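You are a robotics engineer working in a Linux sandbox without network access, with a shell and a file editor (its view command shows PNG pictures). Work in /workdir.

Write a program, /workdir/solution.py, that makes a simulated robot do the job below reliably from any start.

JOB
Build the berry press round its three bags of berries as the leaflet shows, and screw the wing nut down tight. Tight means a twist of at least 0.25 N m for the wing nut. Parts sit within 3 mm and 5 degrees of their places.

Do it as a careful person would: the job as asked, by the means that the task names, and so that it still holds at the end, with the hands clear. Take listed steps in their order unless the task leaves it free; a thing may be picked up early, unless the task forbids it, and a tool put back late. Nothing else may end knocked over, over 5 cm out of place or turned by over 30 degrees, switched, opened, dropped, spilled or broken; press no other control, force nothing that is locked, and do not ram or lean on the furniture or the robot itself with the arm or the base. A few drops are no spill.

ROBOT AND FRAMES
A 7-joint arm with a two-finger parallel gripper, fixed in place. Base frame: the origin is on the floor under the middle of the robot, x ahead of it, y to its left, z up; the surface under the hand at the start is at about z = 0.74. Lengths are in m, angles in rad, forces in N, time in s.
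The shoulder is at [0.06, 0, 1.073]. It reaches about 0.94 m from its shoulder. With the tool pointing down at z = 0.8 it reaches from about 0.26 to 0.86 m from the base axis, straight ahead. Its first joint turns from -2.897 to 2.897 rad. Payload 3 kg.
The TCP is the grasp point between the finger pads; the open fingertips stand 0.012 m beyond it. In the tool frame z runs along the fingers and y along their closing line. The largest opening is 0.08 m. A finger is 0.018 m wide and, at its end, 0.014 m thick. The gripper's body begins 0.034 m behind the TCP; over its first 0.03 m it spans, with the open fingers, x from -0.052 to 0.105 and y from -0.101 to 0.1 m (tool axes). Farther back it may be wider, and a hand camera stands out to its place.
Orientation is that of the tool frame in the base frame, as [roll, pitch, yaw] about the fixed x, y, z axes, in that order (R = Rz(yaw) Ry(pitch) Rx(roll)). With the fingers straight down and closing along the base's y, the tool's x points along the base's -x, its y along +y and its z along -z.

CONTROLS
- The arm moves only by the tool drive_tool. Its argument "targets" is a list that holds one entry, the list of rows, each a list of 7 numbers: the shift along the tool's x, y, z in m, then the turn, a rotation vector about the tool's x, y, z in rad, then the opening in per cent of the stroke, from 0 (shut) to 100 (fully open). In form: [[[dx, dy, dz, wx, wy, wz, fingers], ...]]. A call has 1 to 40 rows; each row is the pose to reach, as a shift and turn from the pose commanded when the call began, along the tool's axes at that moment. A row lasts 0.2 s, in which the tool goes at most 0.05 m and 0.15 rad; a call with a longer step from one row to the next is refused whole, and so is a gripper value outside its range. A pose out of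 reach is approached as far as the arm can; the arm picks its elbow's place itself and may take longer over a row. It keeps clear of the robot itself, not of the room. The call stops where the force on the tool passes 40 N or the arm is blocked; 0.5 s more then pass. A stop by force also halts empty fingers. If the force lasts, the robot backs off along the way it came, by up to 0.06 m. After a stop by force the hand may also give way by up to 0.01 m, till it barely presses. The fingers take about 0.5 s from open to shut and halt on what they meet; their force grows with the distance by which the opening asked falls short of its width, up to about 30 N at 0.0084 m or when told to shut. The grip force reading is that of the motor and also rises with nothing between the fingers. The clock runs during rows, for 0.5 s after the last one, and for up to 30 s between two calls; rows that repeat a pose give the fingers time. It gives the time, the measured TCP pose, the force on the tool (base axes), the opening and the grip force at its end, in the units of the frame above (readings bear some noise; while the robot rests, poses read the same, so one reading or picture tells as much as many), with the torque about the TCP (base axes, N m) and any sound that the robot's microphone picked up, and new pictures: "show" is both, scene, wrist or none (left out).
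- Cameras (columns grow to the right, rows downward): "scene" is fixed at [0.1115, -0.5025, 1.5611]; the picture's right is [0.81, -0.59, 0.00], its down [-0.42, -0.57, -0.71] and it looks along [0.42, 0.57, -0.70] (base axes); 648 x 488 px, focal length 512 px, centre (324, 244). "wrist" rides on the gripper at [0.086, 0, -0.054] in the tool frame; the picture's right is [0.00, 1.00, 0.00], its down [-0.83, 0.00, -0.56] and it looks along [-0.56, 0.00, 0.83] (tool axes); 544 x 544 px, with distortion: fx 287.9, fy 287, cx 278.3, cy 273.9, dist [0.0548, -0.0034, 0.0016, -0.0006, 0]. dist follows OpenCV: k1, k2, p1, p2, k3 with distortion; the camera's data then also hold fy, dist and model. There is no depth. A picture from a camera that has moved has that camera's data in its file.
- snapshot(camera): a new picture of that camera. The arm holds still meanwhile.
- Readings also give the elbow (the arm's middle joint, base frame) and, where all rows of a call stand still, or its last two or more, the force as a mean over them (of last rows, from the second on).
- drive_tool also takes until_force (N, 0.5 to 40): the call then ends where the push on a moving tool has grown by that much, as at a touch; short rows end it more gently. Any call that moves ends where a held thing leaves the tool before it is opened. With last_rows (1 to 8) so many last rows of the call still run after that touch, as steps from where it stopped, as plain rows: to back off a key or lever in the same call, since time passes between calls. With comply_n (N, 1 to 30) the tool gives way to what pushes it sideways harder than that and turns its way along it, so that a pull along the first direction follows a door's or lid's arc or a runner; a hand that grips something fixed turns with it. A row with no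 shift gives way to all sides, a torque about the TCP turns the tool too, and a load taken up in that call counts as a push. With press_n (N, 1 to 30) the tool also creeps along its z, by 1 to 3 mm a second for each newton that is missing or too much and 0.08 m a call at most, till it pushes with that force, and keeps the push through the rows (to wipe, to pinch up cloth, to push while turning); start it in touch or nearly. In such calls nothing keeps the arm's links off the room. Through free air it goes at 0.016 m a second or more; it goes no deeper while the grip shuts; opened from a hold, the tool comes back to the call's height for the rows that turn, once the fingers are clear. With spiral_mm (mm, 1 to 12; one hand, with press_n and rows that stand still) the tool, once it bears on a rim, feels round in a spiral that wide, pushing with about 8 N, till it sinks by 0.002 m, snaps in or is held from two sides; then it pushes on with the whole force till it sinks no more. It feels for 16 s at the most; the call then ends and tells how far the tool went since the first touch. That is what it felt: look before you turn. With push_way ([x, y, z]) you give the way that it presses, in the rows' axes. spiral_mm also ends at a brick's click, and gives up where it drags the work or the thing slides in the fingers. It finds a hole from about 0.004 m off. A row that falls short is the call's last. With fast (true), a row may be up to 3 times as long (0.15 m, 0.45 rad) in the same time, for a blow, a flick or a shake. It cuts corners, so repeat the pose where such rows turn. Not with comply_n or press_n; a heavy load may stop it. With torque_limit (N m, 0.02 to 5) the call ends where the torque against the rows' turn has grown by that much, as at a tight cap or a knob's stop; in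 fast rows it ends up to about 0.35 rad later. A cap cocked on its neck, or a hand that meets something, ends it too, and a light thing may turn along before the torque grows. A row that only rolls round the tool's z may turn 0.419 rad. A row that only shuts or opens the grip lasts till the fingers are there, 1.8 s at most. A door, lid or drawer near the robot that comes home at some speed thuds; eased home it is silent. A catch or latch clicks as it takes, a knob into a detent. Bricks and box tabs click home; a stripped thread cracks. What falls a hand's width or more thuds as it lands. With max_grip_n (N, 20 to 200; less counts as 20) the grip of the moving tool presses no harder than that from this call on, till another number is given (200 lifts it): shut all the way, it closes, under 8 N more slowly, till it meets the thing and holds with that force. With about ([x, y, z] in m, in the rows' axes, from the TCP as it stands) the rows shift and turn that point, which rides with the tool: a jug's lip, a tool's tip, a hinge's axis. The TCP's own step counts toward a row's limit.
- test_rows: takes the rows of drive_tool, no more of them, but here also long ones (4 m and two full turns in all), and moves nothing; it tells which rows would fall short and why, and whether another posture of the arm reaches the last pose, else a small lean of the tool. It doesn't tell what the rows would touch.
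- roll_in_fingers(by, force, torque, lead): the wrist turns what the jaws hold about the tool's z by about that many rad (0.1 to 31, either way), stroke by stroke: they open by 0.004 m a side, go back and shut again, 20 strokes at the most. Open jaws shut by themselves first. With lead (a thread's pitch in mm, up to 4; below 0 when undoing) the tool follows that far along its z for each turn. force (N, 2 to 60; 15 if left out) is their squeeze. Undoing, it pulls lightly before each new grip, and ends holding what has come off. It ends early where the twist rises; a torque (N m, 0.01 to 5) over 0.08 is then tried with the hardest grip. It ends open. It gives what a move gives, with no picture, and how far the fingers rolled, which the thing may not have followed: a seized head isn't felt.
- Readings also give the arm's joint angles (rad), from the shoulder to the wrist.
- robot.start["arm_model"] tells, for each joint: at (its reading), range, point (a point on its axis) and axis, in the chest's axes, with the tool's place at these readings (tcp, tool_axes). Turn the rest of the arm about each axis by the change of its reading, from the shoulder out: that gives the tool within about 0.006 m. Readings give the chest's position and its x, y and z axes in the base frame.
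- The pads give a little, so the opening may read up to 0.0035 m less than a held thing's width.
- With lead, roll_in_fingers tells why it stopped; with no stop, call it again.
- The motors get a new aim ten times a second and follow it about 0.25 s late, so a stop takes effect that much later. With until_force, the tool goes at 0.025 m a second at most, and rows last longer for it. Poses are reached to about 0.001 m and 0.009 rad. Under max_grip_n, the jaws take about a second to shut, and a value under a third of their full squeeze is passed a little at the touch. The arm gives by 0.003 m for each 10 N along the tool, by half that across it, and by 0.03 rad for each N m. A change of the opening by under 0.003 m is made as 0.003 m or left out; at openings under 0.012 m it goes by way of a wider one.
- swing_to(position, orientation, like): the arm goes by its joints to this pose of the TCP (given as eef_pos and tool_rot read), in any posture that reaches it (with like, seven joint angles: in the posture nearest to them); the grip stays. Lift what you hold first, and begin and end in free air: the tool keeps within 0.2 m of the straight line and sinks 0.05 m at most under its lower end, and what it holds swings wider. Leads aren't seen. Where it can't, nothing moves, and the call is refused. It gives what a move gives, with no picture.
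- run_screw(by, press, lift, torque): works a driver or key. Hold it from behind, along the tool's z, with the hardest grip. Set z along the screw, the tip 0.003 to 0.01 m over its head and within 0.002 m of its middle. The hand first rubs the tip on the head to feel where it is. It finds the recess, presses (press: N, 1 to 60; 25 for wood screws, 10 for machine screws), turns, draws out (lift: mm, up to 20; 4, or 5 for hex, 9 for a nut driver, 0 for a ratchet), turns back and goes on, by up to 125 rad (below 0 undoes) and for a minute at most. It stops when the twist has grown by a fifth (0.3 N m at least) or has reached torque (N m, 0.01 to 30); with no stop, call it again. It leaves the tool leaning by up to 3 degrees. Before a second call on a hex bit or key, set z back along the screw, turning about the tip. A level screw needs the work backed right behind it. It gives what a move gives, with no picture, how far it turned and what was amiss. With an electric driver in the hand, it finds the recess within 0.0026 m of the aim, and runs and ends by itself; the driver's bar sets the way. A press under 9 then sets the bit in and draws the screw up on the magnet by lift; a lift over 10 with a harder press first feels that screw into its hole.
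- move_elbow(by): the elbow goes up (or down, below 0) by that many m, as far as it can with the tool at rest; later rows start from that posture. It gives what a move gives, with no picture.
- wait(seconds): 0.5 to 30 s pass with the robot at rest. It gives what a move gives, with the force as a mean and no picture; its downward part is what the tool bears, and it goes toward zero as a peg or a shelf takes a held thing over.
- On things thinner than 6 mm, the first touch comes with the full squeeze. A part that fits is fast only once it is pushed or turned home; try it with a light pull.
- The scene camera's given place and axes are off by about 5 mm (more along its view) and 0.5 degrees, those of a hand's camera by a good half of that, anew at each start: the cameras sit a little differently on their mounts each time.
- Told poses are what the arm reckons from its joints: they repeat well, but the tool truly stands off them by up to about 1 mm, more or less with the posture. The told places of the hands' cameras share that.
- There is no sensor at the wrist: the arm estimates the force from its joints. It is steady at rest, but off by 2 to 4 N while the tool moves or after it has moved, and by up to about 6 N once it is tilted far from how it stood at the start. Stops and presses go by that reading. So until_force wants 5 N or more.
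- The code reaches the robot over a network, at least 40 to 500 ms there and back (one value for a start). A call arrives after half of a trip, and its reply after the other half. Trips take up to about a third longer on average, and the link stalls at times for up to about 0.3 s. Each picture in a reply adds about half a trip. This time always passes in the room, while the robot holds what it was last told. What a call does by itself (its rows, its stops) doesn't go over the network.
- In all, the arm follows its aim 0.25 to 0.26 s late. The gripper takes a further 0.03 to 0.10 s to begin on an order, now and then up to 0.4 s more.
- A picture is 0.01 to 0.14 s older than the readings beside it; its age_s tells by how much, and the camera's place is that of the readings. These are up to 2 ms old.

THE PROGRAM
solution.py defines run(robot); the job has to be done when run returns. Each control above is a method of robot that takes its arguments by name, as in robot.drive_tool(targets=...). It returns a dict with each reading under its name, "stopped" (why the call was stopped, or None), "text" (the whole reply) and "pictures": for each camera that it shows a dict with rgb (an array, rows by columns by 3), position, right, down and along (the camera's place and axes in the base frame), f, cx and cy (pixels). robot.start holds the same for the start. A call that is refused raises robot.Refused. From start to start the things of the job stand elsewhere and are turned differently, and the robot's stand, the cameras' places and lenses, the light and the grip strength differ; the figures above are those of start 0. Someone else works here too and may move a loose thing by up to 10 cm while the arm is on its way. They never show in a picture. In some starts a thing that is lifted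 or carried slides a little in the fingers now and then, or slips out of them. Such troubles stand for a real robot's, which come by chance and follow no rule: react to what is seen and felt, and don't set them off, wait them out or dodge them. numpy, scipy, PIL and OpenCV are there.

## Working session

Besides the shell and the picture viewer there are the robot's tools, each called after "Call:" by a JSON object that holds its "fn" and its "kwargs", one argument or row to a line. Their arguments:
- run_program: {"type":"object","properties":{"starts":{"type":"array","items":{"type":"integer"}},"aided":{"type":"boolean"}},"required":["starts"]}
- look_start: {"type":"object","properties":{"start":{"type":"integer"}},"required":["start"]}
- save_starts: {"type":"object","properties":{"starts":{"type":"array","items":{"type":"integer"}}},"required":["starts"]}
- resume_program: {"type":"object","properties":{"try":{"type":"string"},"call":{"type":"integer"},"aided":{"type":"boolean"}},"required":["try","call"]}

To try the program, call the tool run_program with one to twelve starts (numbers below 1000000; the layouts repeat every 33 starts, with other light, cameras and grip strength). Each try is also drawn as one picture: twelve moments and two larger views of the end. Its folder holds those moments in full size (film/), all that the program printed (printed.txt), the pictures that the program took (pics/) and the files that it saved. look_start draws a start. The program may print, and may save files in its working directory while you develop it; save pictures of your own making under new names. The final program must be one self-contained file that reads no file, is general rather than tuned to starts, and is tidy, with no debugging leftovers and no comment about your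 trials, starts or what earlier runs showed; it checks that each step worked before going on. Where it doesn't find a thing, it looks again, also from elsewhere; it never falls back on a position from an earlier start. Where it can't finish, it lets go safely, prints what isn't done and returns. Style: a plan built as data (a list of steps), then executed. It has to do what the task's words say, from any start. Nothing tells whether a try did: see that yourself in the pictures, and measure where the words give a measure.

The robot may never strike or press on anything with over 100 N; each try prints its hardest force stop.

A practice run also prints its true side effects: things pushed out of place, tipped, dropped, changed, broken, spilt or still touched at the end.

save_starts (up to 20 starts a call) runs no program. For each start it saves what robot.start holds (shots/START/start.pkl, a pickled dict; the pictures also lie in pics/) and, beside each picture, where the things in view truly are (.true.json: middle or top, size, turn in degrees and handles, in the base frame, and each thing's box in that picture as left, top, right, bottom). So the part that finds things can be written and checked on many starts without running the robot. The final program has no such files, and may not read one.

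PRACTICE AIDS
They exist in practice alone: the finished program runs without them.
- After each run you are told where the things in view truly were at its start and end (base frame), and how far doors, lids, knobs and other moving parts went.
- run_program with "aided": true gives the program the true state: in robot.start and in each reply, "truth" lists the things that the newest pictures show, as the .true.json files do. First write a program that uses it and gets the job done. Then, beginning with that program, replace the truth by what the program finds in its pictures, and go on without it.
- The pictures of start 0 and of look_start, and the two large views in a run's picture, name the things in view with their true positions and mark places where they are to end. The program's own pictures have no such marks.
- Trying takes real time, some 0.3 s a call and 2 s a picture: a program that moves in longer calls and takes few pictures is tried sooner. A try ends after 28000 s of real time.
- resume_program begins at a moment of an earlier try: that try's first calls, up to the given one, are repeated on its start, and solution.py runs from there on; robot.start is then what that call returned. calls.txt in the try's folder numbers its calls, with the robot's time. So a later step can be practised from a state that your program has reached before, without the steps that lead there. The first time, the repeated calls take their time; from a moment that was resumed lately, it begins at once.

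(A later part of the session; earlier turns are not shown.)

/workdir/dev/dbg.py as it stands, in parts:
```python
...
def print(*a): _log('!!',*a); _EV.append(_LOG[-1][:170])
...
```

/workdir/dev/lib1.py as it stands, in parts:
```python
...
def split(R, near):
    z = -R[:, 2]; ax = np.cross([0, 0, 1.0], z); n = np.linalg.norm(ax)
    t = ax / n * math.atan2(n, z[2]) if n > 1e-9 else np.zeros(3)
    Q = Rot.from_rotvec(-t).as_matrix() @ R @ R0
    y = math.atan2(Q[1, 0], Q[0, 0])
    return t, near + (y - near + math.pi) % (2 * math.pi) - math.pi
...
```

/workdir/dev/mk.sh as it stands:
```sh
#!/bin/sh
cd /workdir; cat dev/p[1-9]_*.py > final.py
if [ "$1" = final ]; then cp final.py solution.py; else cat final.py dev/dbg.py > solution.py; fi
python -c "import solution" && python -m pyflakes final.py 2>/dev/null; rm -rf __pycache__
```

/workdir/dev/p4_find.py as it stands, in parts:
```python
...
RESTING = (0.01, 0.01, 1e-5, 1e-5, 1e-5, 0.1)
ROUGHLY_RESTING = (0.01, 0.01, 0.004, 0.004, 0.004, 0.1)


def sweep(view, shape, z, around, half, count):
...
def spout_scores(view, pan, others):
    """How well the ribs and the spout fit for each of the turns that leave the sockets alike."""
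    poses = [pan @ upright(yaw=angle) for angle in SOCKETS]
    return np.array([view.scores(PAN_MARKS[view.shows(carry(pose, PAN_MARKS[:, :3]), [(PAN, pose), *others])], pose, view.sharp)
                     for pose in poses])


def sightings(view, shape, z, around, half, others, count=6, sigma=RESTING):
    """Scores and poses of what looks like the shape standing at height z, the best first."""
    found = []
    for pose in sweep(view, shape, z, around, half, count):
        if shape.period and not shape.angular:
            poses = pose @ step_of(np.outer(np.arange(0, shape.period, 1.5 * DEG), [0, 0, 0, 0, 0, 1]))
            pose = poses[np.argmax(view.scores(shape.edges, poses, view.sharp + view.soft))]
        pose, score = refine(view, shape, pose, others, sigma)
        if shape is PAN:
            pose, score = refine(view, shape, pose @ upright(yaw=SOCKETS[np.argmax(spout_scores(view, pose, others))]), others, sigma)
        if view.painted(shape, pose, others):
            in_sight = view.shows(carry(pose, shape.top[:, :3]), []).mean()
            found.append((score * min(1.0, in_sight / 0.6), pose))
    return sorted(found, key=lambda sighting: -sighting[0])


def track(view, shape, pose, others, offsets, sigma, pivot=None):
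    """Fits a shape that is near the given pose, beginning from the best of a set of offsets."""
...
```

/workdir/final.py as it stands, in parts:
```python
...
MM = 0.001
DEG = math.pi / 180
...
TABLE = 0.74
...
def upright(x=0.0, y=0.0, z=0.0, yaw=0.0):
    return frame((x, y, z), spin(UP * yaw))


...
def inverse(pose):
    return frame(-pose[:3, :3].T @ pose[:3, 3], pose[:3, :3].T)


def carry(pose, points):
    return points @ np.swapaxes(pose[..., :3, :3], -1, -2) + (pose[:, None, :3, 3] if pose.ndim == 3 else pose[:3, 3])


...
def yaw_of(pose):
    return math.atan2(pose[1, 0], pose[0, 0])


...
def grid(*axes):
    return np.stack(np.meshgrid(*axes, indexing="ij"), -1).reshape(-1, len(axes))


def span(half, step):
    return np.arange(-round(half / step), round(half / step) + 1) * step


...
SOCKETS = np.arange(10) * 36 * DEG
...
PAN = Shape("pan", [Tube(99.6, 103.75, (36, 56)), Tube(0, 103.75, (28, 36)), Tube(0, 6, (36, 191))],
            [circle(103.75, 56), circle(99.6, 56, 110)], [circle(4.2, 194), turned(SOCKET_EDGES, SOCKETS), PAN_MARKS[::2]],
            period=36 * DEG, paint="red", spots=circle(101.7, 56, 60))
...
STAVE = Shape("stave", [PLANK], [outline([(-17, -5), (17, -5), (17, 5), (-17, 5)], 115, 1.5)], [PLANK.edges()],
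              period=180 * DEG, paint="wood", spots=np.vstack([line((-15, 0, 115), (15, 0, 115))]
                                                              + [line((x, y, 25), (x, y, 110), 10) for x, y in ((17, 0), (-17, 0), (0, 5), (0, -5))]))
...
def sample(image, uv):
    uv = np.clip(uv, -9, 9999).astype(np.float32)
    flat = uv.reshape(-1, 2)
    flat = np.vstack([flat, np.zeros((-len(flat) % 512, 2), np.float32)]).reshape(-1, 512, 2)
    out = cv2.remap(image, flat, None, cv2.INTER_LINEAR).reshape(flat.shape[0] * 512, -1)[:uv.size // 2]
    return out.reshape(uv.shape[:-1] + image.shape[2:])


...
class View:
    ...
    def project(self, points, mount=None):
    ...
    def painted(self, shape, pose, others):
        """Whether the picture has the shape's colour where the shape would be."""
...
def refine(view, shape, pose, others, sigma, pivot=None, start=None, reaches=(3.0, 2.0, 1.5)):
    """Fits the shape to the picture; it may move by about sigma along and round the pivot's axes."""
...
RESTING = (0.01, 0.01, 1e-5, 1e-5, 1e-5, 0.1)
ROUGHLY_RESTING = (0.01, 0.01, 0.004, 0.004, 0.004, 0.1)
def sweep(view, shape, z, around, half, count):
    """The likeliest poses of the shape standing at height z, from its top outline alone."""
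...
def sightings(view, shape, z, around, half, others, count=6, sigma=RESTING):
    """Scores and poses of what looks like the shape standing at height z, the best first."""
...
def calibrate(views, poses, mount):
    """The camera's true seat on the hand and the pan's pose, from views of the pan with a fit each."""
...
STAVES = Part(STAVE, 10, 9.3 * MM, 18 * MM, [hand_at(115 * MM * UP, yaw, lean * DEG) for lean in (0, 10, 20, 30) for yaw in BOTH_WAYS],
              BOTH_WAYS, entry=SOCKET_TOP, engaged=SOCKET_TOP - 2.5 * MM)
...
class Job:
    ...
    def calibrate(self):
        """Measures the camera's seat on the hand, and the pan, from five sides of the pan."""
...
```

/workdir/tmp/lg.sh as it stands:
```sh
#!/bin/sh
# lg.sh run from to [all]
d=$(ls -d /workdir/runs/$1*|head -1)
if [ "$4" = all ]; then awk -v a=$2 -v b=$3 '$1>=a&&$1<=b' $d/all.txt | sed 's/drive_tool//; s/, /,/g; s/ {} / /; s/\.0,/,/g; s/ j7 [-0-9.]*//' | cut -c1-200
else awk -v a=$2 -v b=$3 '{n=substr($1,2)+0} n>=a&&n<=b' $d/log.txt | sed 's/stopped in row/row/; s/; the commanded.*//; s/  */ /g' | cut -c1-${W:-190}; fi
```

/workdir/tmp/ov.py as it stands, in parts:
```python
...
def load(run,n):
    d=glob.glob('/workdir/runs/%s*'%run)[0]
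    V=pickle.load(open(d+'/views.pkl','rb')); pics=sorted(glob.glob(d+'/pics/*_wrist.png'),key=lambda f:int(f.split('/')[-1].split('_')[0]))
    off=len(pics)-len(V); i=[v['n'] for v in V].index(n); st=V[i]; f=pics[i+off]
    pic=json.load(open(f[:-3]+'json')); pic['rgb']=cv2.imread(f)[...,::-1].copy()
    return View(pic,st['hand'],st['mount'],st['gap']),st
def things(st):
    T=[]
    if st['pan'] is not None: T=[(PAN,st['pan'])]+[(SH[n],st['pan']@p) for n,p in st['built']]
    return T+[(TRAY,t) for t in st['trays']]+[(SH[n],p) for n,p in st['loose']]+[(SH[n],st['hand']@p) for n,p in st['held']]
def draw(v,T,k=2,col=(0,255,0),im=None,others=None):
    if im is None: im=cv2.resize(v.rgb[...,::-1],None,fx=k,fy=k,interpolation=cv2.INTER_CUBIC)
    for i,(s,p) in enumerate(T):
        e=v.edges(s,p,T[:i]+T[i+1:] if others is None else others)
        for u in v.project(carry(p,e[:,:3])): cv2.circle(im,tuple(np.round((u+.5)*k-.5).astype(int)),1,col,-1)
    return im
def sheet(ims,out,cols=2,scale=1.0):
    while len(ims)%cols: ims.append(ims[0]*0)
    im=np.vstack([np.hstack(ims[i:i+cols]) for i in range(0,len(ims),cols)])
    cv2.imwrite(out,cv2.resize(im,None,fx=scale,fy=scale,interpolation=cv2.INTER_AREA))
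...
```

```bash
cd /workdir && cat > tmp/cal1.py <<'E'
import sys; sys.argv=sys.argv[:1]+sys.argv[1:]
exec(open('/workdir/tmp/ov.py').read().split("if __name__")[0])
def xy(p): return '(%.1f %.1f %.1f y%.1f t%.1f)'%(*(p[:3,3]*1000),yaw_of(p)/DEG,math.acos(min(1,abs(p[2,2])))/DEG)
run=sys.argv[1]
d=glob.glob('/workdir/runs/%s*'%run)[0]
V=pickle.load(open(d+'/views.pkl','rb'))
k=next(i for i,v in enumerate(V) if not np.allclose(v['mount'],V[0]['mount']))
ns=[v['n'] for v in V[k-5:k]]; print(ns)
views=[];poses=[]
for n in ns:
    v,st=load(run,n); f=sightings(v,PAN,TABLE,st['pan'][:3,3],0.15,[],3,ROUGHLY_RESTING); print(n,'%.2f'%f[0][0],xy(f[0][1]),v.focal,v.centre,v.dist); views.append(v); poses.append(f[0][1])
m0=views[0].mount
m,pan=calibrate(views,poses,m0); dm=inverse(m0)@m
print(np.round(m[:3,3]*1000,1),np.round(dm[:3,3]*1000,1),np.round(Rotation.from_matrix(dm[:3,:3]).as_rotvec()/DEG,2),xy(pan))
ims=[]
for v in views:
    p,s=refine(v,PAN,pan,[],RESTING); p2,s2=refine(v,PAN,pan,[],ROUGHLY_RESTING); print('%.2f'%s,xy(p),'%.2f'%s2,xy(p2)); ims.append(draw(v,[(PAN,pan)]))
sheet(ims,'/workdir/tmp/m.png',3,0.6)
E
python tmp/cal1.py 021_start7; python tmp/cal1.py 021_start2 | tail -7; python tmp/cal1.py 021_start7 >/dev/null; grep -h "held" runs/021*/log.txt | awk '{print $4}' | sort | uniq -c
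```

```text
[8, 10, 12, 14, 16]
8 0.73 (603.0 151.8 740.3 y168.4 t0.2) [287.9 287. ] [278.3 273.9] [0.0548, -0.0034, 0.0016, -0.0006, 0]
10 0.79 (601.2 155.2 740.7 y168.9 t0.2) [287.9 287. ] [278.3 273.9] [0.0548, -0.0034, 0.0016, -0.0006, 0]
12 0.82 (606.6 155.1 740.1 y169.8 t0.6) [287.9 287. ] [278.3 273.9] [0.0548, -0.0034, 0.0016, -0.0006, 0]
14 0.74 (603.4 154.1 740.9 y168.3 t0.9) [287.9 287. ] [278.3 273.9] [0.0548, -0.0034, 0.0016, -0.0006, 0]
16 0.74 (608.3 153.3 740.7 y169.5 t0.5) [287.9 287. ] [278.3 273.9] [0.0548, -0.0034, 0.0016, -0.0006, 0]
[ 88.2  -1.6 -50.8] [-2.1 -2.4  2. ] [0.13 0.01 0.02] (604.2 153.4 737.7 y168.7 t0.0)
0.73 (604.3 153.4 737.7 y168.6 t0.0) 0.73 (604.3 153.9 737.0 y168.3 t0.2)
0.79 (604.2 153.5 737.7 y168.8 t0.0) 0.79 (604.3 153.5 737.6 y168.7 t0.1)
0.81 (604.4 153.8 737.7 y168.7 t0.0) 0.82 (604.4 154.0 737.6 y168.7 t0.3)
0.72 (603.9 153.7 737.7 y168.1 t0.0) 0.72 (603.4 153.5 738.1 y168.1 t0.5)
0.74 (604.2 153.4 737.7 y168.8 t0.0) 0.74 (604.1 153.4 737.8 y168.8 t0.1)
32 0.88 (612.3 222.6 736.4 y172.7 t0.2) [287.9 287. ] [278.3 273.9] [0.0548, -0.0034, 0.0016, -0.0006, 0]
[ 85.4  -2.3 -56.1] [-3.2  2.2 -1.2] [-0.2  -0.04 -0.14] (609.8 219.3 738.9 y172.6 t0.0)
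0.86 (609.8 219.1 738.9 y172.5 t0.0) 0.86 (609.8 219.0 738.8 y172.5 t0.1)
0.91 (610.0 219.4 738.9 y172.6 t0.0) 0.91 (610.0 219.3 738.9 y172.6 t0.2)
0.93 (609.8 219.3 738.9 y172.5 t0.0) 0.93 (609.7 219.3 739.0 y172.5 t0.2)
0.91 (609.8 219.3 738.9 y172.6 t0.0) 0.91 (609.6 219.2 739.0 y172.6 t0.2)
0.88 (609.8 219.3 738.9 y172.8 t0.0) 0.88 (609.7 219.2 738.9 y172.8 t0.1)
     82 bag
      6 block
      6 board
      6 hoop
      6 nut
    172 stave
      6 washer
      3 {}
```

View /workdir/tmp/m.png

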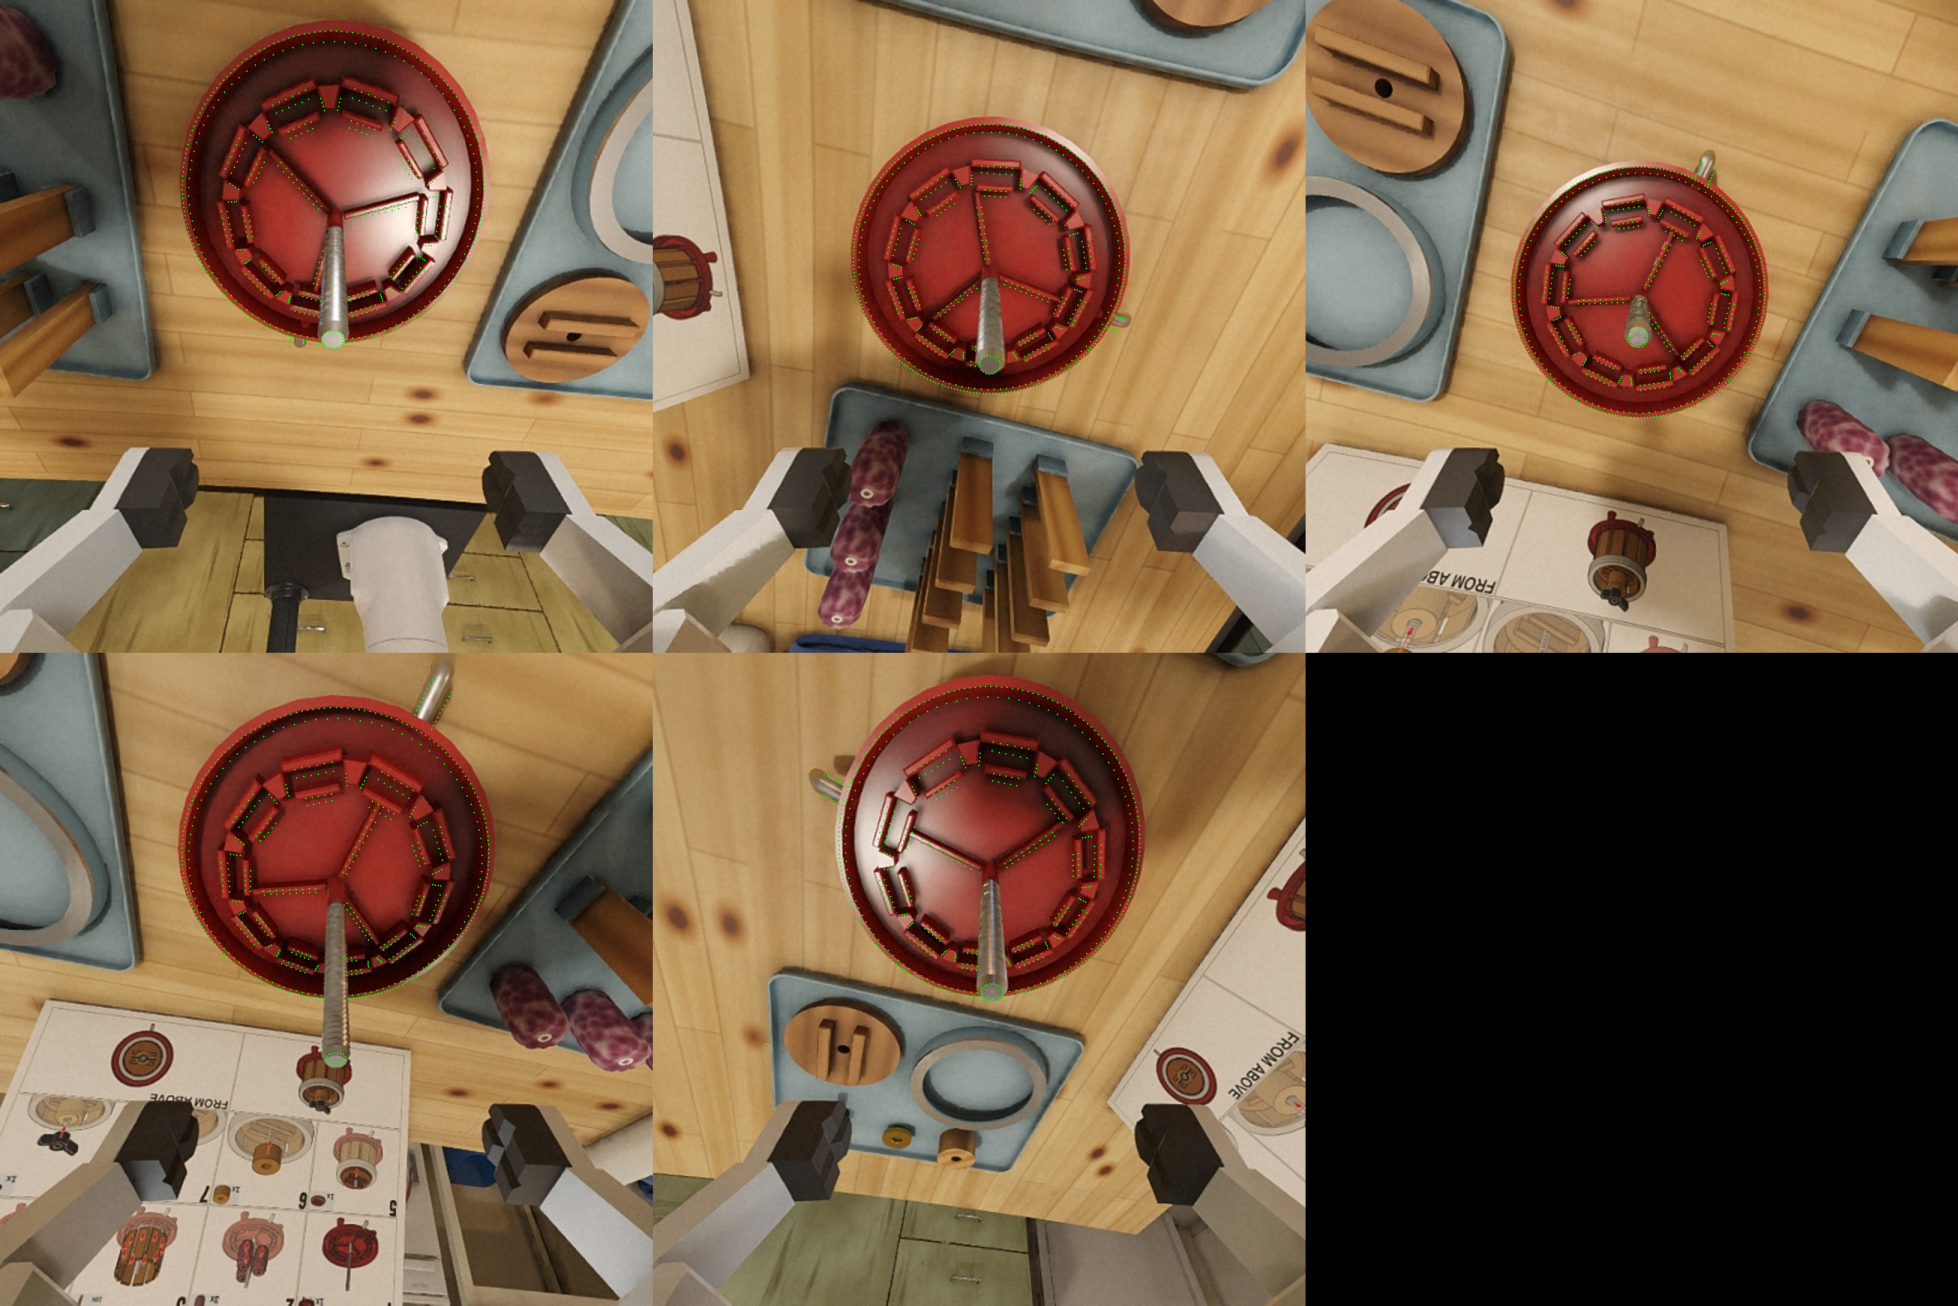

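```bash
cd /workdir && python - <<'E'
s=open('dev/p4_find.py').read()
s=s.replace('''            pose, score = refine(view, shape, pose @ upright(yaw=SOCKETS[np.argmax(spout_scores(view, pose, others))]), others, sigma)
''','''            pose, score = track(view, shape, pose, others, SHIFTS, sigma)
            pose, score = refine(view, shape, pose @ upright(yaw=SOCKETS[np.argmax(spout_scores(view, pose, others))]), others, sigma)
''')
s=s.replace('''ROUGHLY_RESTING = (0.01, 0.01, 0.004, 0.004, 0.004, 0.1)
''','''ROUGHLY_RESTING = (0.01, 0.01, 0.004, 0.004, 0.004, 0.1)
SHIFTS = grid(span(7 * MM, MM), span(7 * MM, MM), span(8 * MM, 2 * MM), [0], [0], span(1.5 * DEG, 1.5 * DEG))
''')
open('dev/p4_find.py','w').write(s)
E
dev/mk.sh; for s in 7 2 6 8; do python tmp/cal1.py 021_start$s | sed 's/\[287.*//' | sed -n 2,7p; done; python tmp/ov.py 021_start6 tmp/m.png 352r 354r 356r 358r 360r 362r 364r 366r 368r
```

```text
8 0.88 (606.6 150.6 745.5 y169.8 t0.2) 
10 0.92 (601.7 151.4 746.1 y169.8 t0.2) 
12 0.93 (603.4 155.5 746.3 y169.8 t0.1) 
14 0.93 (599.5 155.1 745.4 y169.9 t0.3) 
16 0.90 (606.0 156.3 745.9 y170.0 t0.1) 
[ 84.8  -2.  -47.3] [-2.5 -1.6  6.8] [-0.01  0.04 -0.34] (603.9 153.2 739.2 y170.1 t0.0)
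24 0.86 (612.6 215.8 736.3 y172.4 t0.3) 
26 0.91 (607.3 215.8 736.8 y172.5 t0.4) 
28 0.93 (605.5 221.4 737.3 y172.4 t0.3) 
30 0.91 (606.5 221.9 736.2 y172.5 t0.4) 
32 0.88 (612.3 222.6 736.4 y172.7 t0.2) 
[ 85.4  -2.3 -56.1] [-3.2  2.2 -1.2] [-0.2  -0.04 -0.13] (609.8 219.3 738.9 y172.6 t0.0)
24 0.89 (558.5 259.7 739.1 y-174.4 t0.2) 
26 0.91 (555.8 256.8 740.0 y-174.5 t0.2) 
28 0.92 (552.8 258.9 740.6 y-174.5 t0.2) 
30 0.92 (552.6 259.1 738.8 y-174.4 t0.1) 
32 0.89 (554.7 262.7 739.1 y-174.4 t0.3) 
[ 83.7  -0.8 -53.7] [-1.3  2.4  1.6] [-0.01  0.11 -0.03] (555.4 259.7 739.3 y-174.4 t0.0)
8 0.89 (601.8 87.5 738.9 y-179.3 t0.2) 
10 0.93 (601.7 86.3 738.7 y-179.1 t0.3) 
12 0.93 (599.6 86.5 739.1 y-179.1 t0.2) 
14 0.93 (600.6 87.0 738.7 y-179.2 t0.2) 
16 0.89 (600.8 87.7 738.5 y-179.0 t0.1) 
[ 87.   -0.7 -55.5] [-0.8  1.3 -1.3] [-0.06  0.21 -0.05] (601.1 87.2 740.6 y-179.0 t0.0)
```

View /workdir/tmp/m.png

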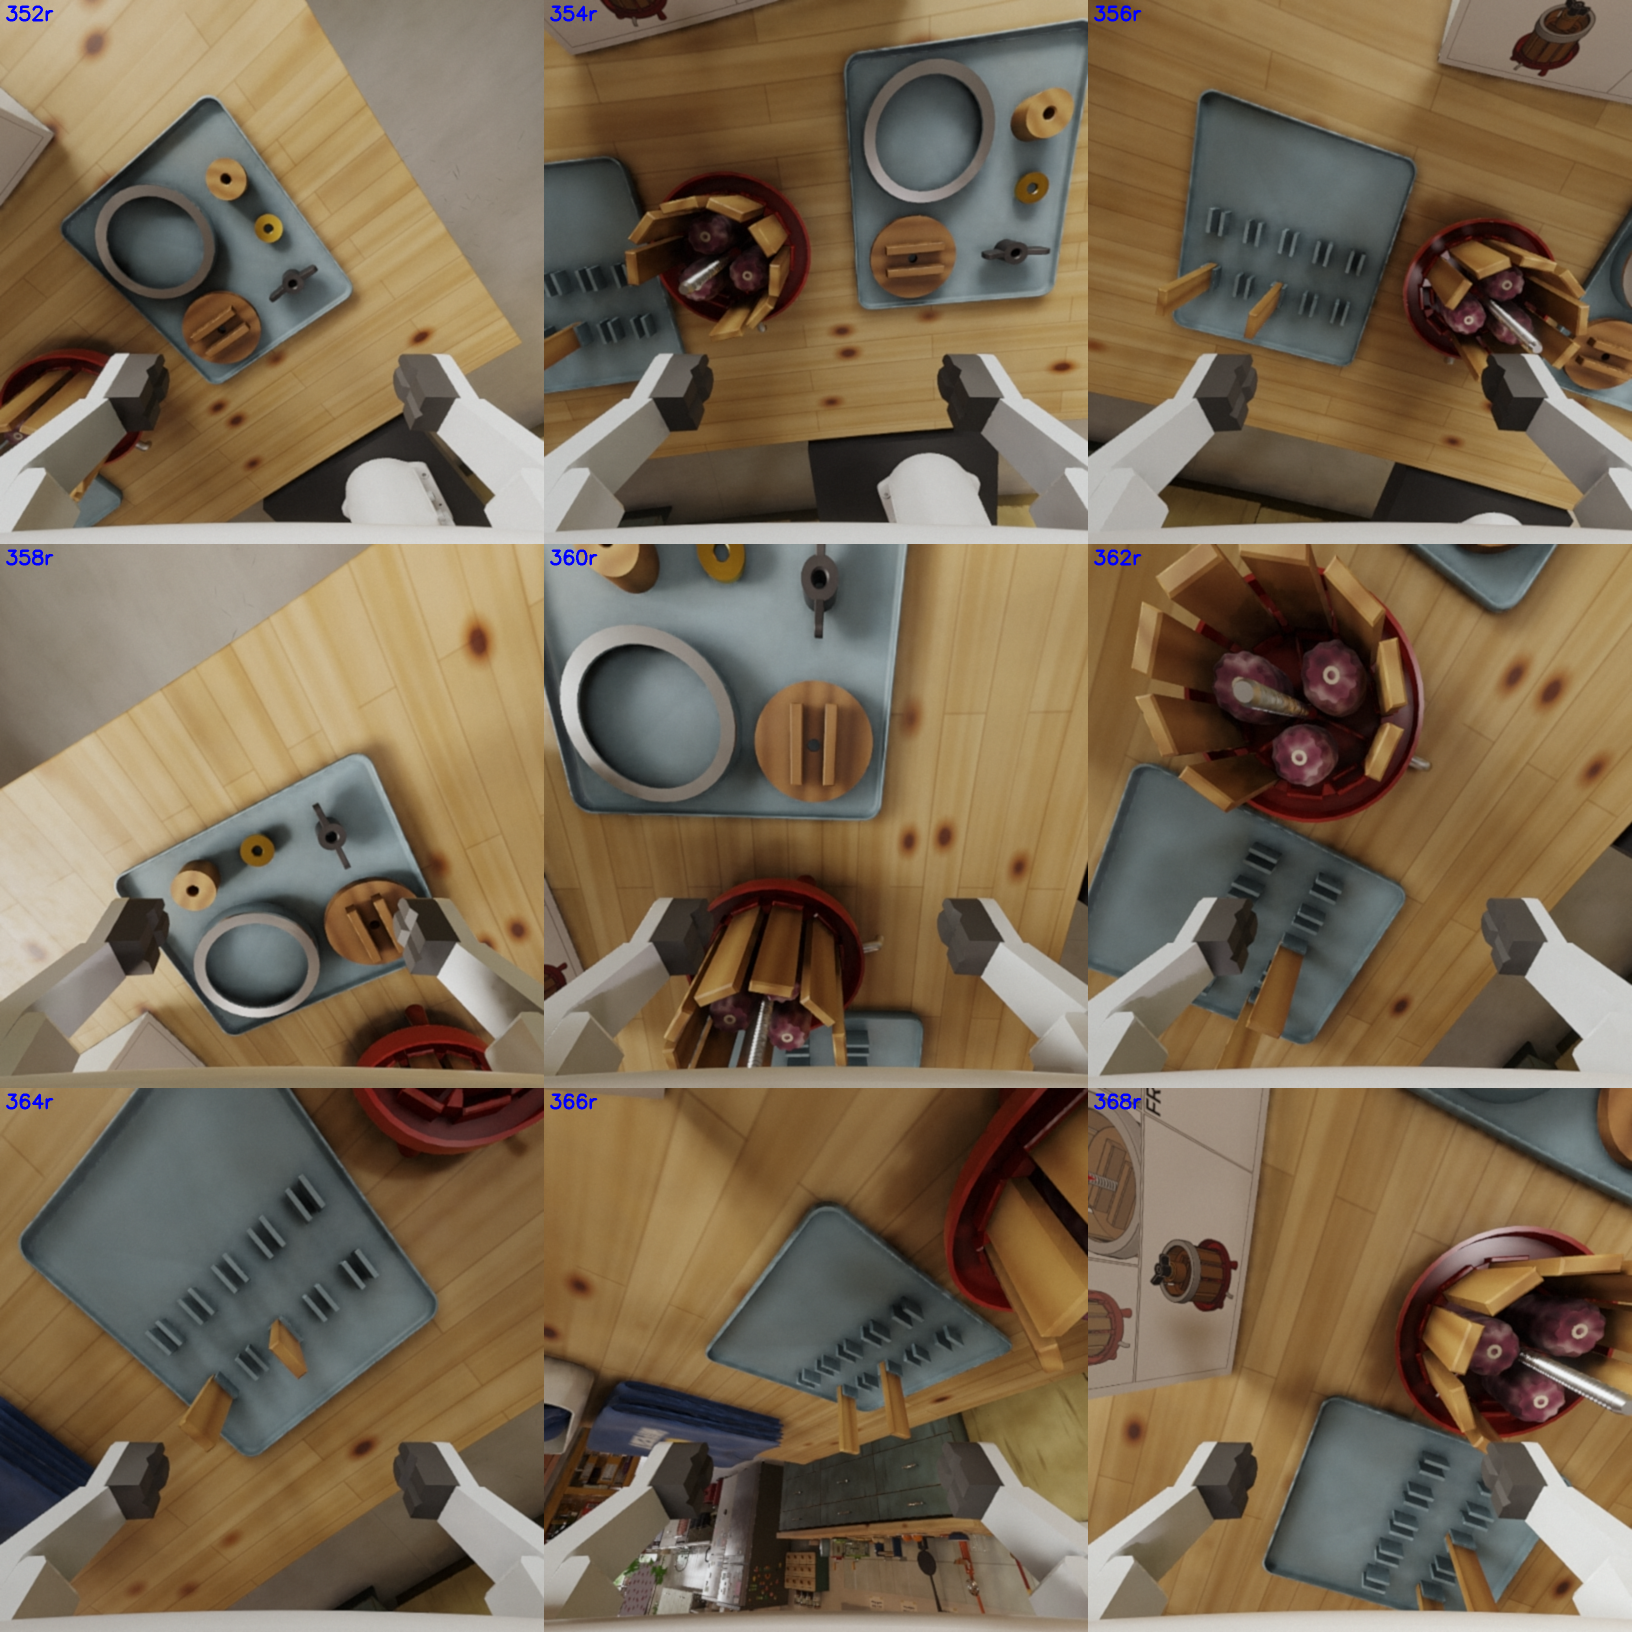

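```bash
cd /workdir && cat > tmp/base.py <<'E'
exec(open('/workdir/tmp/ov.py').read().split("if __name__")[0])
def xy(p): return '(%.1f %.1f %.1f y%.1f t%.1f)'%(*(p[:3,3]*1000),yaw_of(p)/DEG,math.acos(min(1,abs(p[2,2])))/DEG)
def states(run): return pickle.load(open(glob.glob('/workdir/runs/%s*'%run)[0]+'/views.pkl','rb'))
E
cat > tmp/d1.py <<'E'
exec(open('/workdir/tmp/base.py').read())
for n in (356,364):
    v,st=load('021_start6',n); press=things(dict(st,trays=[],loose=[]))
    print(n,[xy(p) for p in sweep(v,STAVE,0.7433,v.eye,0.3,9)])
    print([('%.2f'%s,xy(p)) for s,p in sightings(v,STAVE,0.7433,v.eye,0.3,press,9)])
    for y in (0.6345,0.5345):
        p,s=refine(v,STAVE,upright(0.451,y,0.7433,0),press,RESTING); print('  true %.2f'%s,xy(p),v.painted(STAVE,p,press))
E
python tmp/d1.py; W=600 tmp/lg.sh 021_start6 340 372 | grep -v track; grep -h "stock" runs/021_start[1-8]/log.txt | awk '{s=gsub(/stave\(/,""); b=gsub(/bag\(/,""); o=gsub(/(hoop|board|block|washer|nut)\(/,""); if (substr($1,2)+0<30) print $1,$4,s,b,o}'; ls shots | tr '\n' ' '; ls shots/1 shots/1/pics
```

```text
356 ['(624.8 244.1 743.3 y94.6 t0.0)', '(563.5 314.0 743.3 y169.0 t0.0)', '(561.0 553.0 743.3 y0.0 t0.0)', '(562.3 437.8 743.3 y0.0 t0.0)', '(497.3 475.8 743.3 y0.0 t0.0)', '(615.0 200.0 743.3 y60.8 t0.0)', '(562.3 475.8 743.3 y6.8 t0.0)', '(497.3 437.8 743.3 y0.0 t0.0)', '(603.9 290.7 743.3 y135.2 t0.0)']
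[('0.85', '(626.8 244.1 743.3 y86.3 t0.0)'), ('0.70', '(567.4 318.1 743.3 y164.2 t0.0)')]
  true 0.56 (452.1 633.0 743.3 y-0.4 t0.0) True
  true 0.63 (451.7 533.4 743.3 y0.6 t0.0) True
364 ['(466.2 454.2 743.3 y175.8 t0.0)', '(491.9 385.6 743.3 y40.6 t0.0)', '(527.5 453.0 743.3 y0.0 t0.0)', '(466.2 487.3 743.3 y0.0 t0.0)', '(222.3 639.3 743.3 y87.9 t0.0)', '(527.5 487.3 743.3 y0.0 t0.0)', '(478.5 341.4 743.3 y67.6 t0.0)', '(527.5 521.6 743.3 y0.0 t0.0)', '(466.2 553.5 743.3 y0.0 t0.0)']
[('0.38', '(478.5 342.4 743.3 y67.8 t0.0)'), ('0.27', '(222.3 639.0 743.3 y89.3 t0.0)'), ('0.20', '(492.5 387.2 743.3 y39.7 t0.0)')]
  true 0.53 (451.6 632.1 743.3 y0.2 t0.0) True
  true 0.70 (450.9 532.7 743.3 y0.6 t0.0) True
[348 794s] stock False pan (555.5 259.6 739.3 y-173.9 t0.0) trays ['(598.9 -54.7 739.3 y-1.6 t0.0)', '(524.4 533.9 739.3 y0.6 t0.0)'] ['hoop(670 -9 743)', 'washer(588 -147 743)', 'board(511 12 743)', 'block(673 -147 743)', 'nut(503 -125 743)', 'stave(495 -77 743)']
[350 821s] close False stave (495.4 -77.5 743.3 y90.4 t0.0) hand (495.4 -77.3 928.7 y-89.6 t0.2)
[350 821s] !! stand stave 9 in its socket: the stave is not where it was seen
[356 834s] stock False pan (555.5 259.6 739.3 y-173.9 t0.0) trays ['(598.8 -53.1 739.3 y-1.4 t0.0)', '(523.4 533.4 739.3 y0.5 t0.0)'] ['hoop(670 -9 743)', 'washer(587 -147 743)', 'block(672 -147 743)', 'board(511 12 743)', 'nut(503 -125 743)']
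[372 872s] stock False pan (555.5 259.6 739.3 y-173.9 t0.0) trays ['(600.5 -54.9 739.3 y-1.5 t0.0)', '(524.0 533.4 739.3 y0.5 t0.0)'] ['hoop(670 -9 743)', 'washer(587 -147 743)', 'board(511 12 743)', 'block(672 -147 743)', 'nut(504 -125 743)']
[372 872s] !! stand stave 9 in its socket: no stave is to be seen
[6 False 9 3 5
[22 True 10 3 5
[6 False 8 3 5
[22 True 10 3 5
[6 False 8 3 5
[22 True 10 3 5
[6 True 10 3 5
[6 False 10 3 4
[22 True 10 3 5
[6 False 6 3 5
[22 True 10 3 5
[6 True 10 3 5
[6 True 10 3 5
0 1 10 11 12 13 14 15 16 17 18 19 2 20 21 22 23 24 25 26 27 28 29 3 30 31 32 4 5 6 7 8 9 shots/1:
pics
start.pkl

shots/1/pics:
000_scene.json
000_scene.png
000_scene.true.json
000_wrist.json
000_wrist.png
000_wrist.true.json
```

```bash
cd /workdir && cat > tmp/d2.py <<'E'
exec(open('/workdir/tmp/base.py').read())
cols=[]
for run in ['018','021_start1','021_start2','021_start3','021_start4','021_start5','021_start6','021_start8']:
    V=states(run); k=0; last=None
    for st in V:
        if not st['held'] or st['held'][0][0]!='stave': last=None; k=0; continue
        k+=1
        if k>2: continue
        v,_=load(run,st['n']); nominal=inverse(STAVES.grips[0])
        # centre plane of the hand: sample along rays through the near face
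        z=np.linspace(-14,128,520); P=np.stack([np.stack([17+0*z,y+0*z,z],-1) for y in np.linspace(-4,4,9)],1)*MM
        uv=v.project(carry(v.hand,P.reshape(-1,3))).reshape(-1,9,2)
        im=sample(v.rgb,uv)[...,::-1].copy(); 
        for zz in (0,115): im[int((zz+14)/142*519),:2]=(0,255,0)
        cols+=[im,np.zeros((520,1 if k==1 else 3,3),np.uint8)]
    cols.append(np.full((520,8,3),255,np.uint8))
im=np.hstack(cols); cv2.imwrite('/workdir/tmp/m.png',cv2.resize(im,None,fx=1.2,fy=1.5)); print(im.shape)
v,st=load('018',80); v2,st2=load('021_start4',115); v3,_=load('021_start1',200)
cv2.imwrite('/workdir/tmp/m2.png',np.hstack([cv2.resize(x.rgb[190:450,240:330,::-1],None,fx=4,fy=4,interpolation=cv2.INTER_CUBIC) for x in (v,v2,v3)]))
E
python tmp/d2.py
```

```text
(520, 1516, 3)
```

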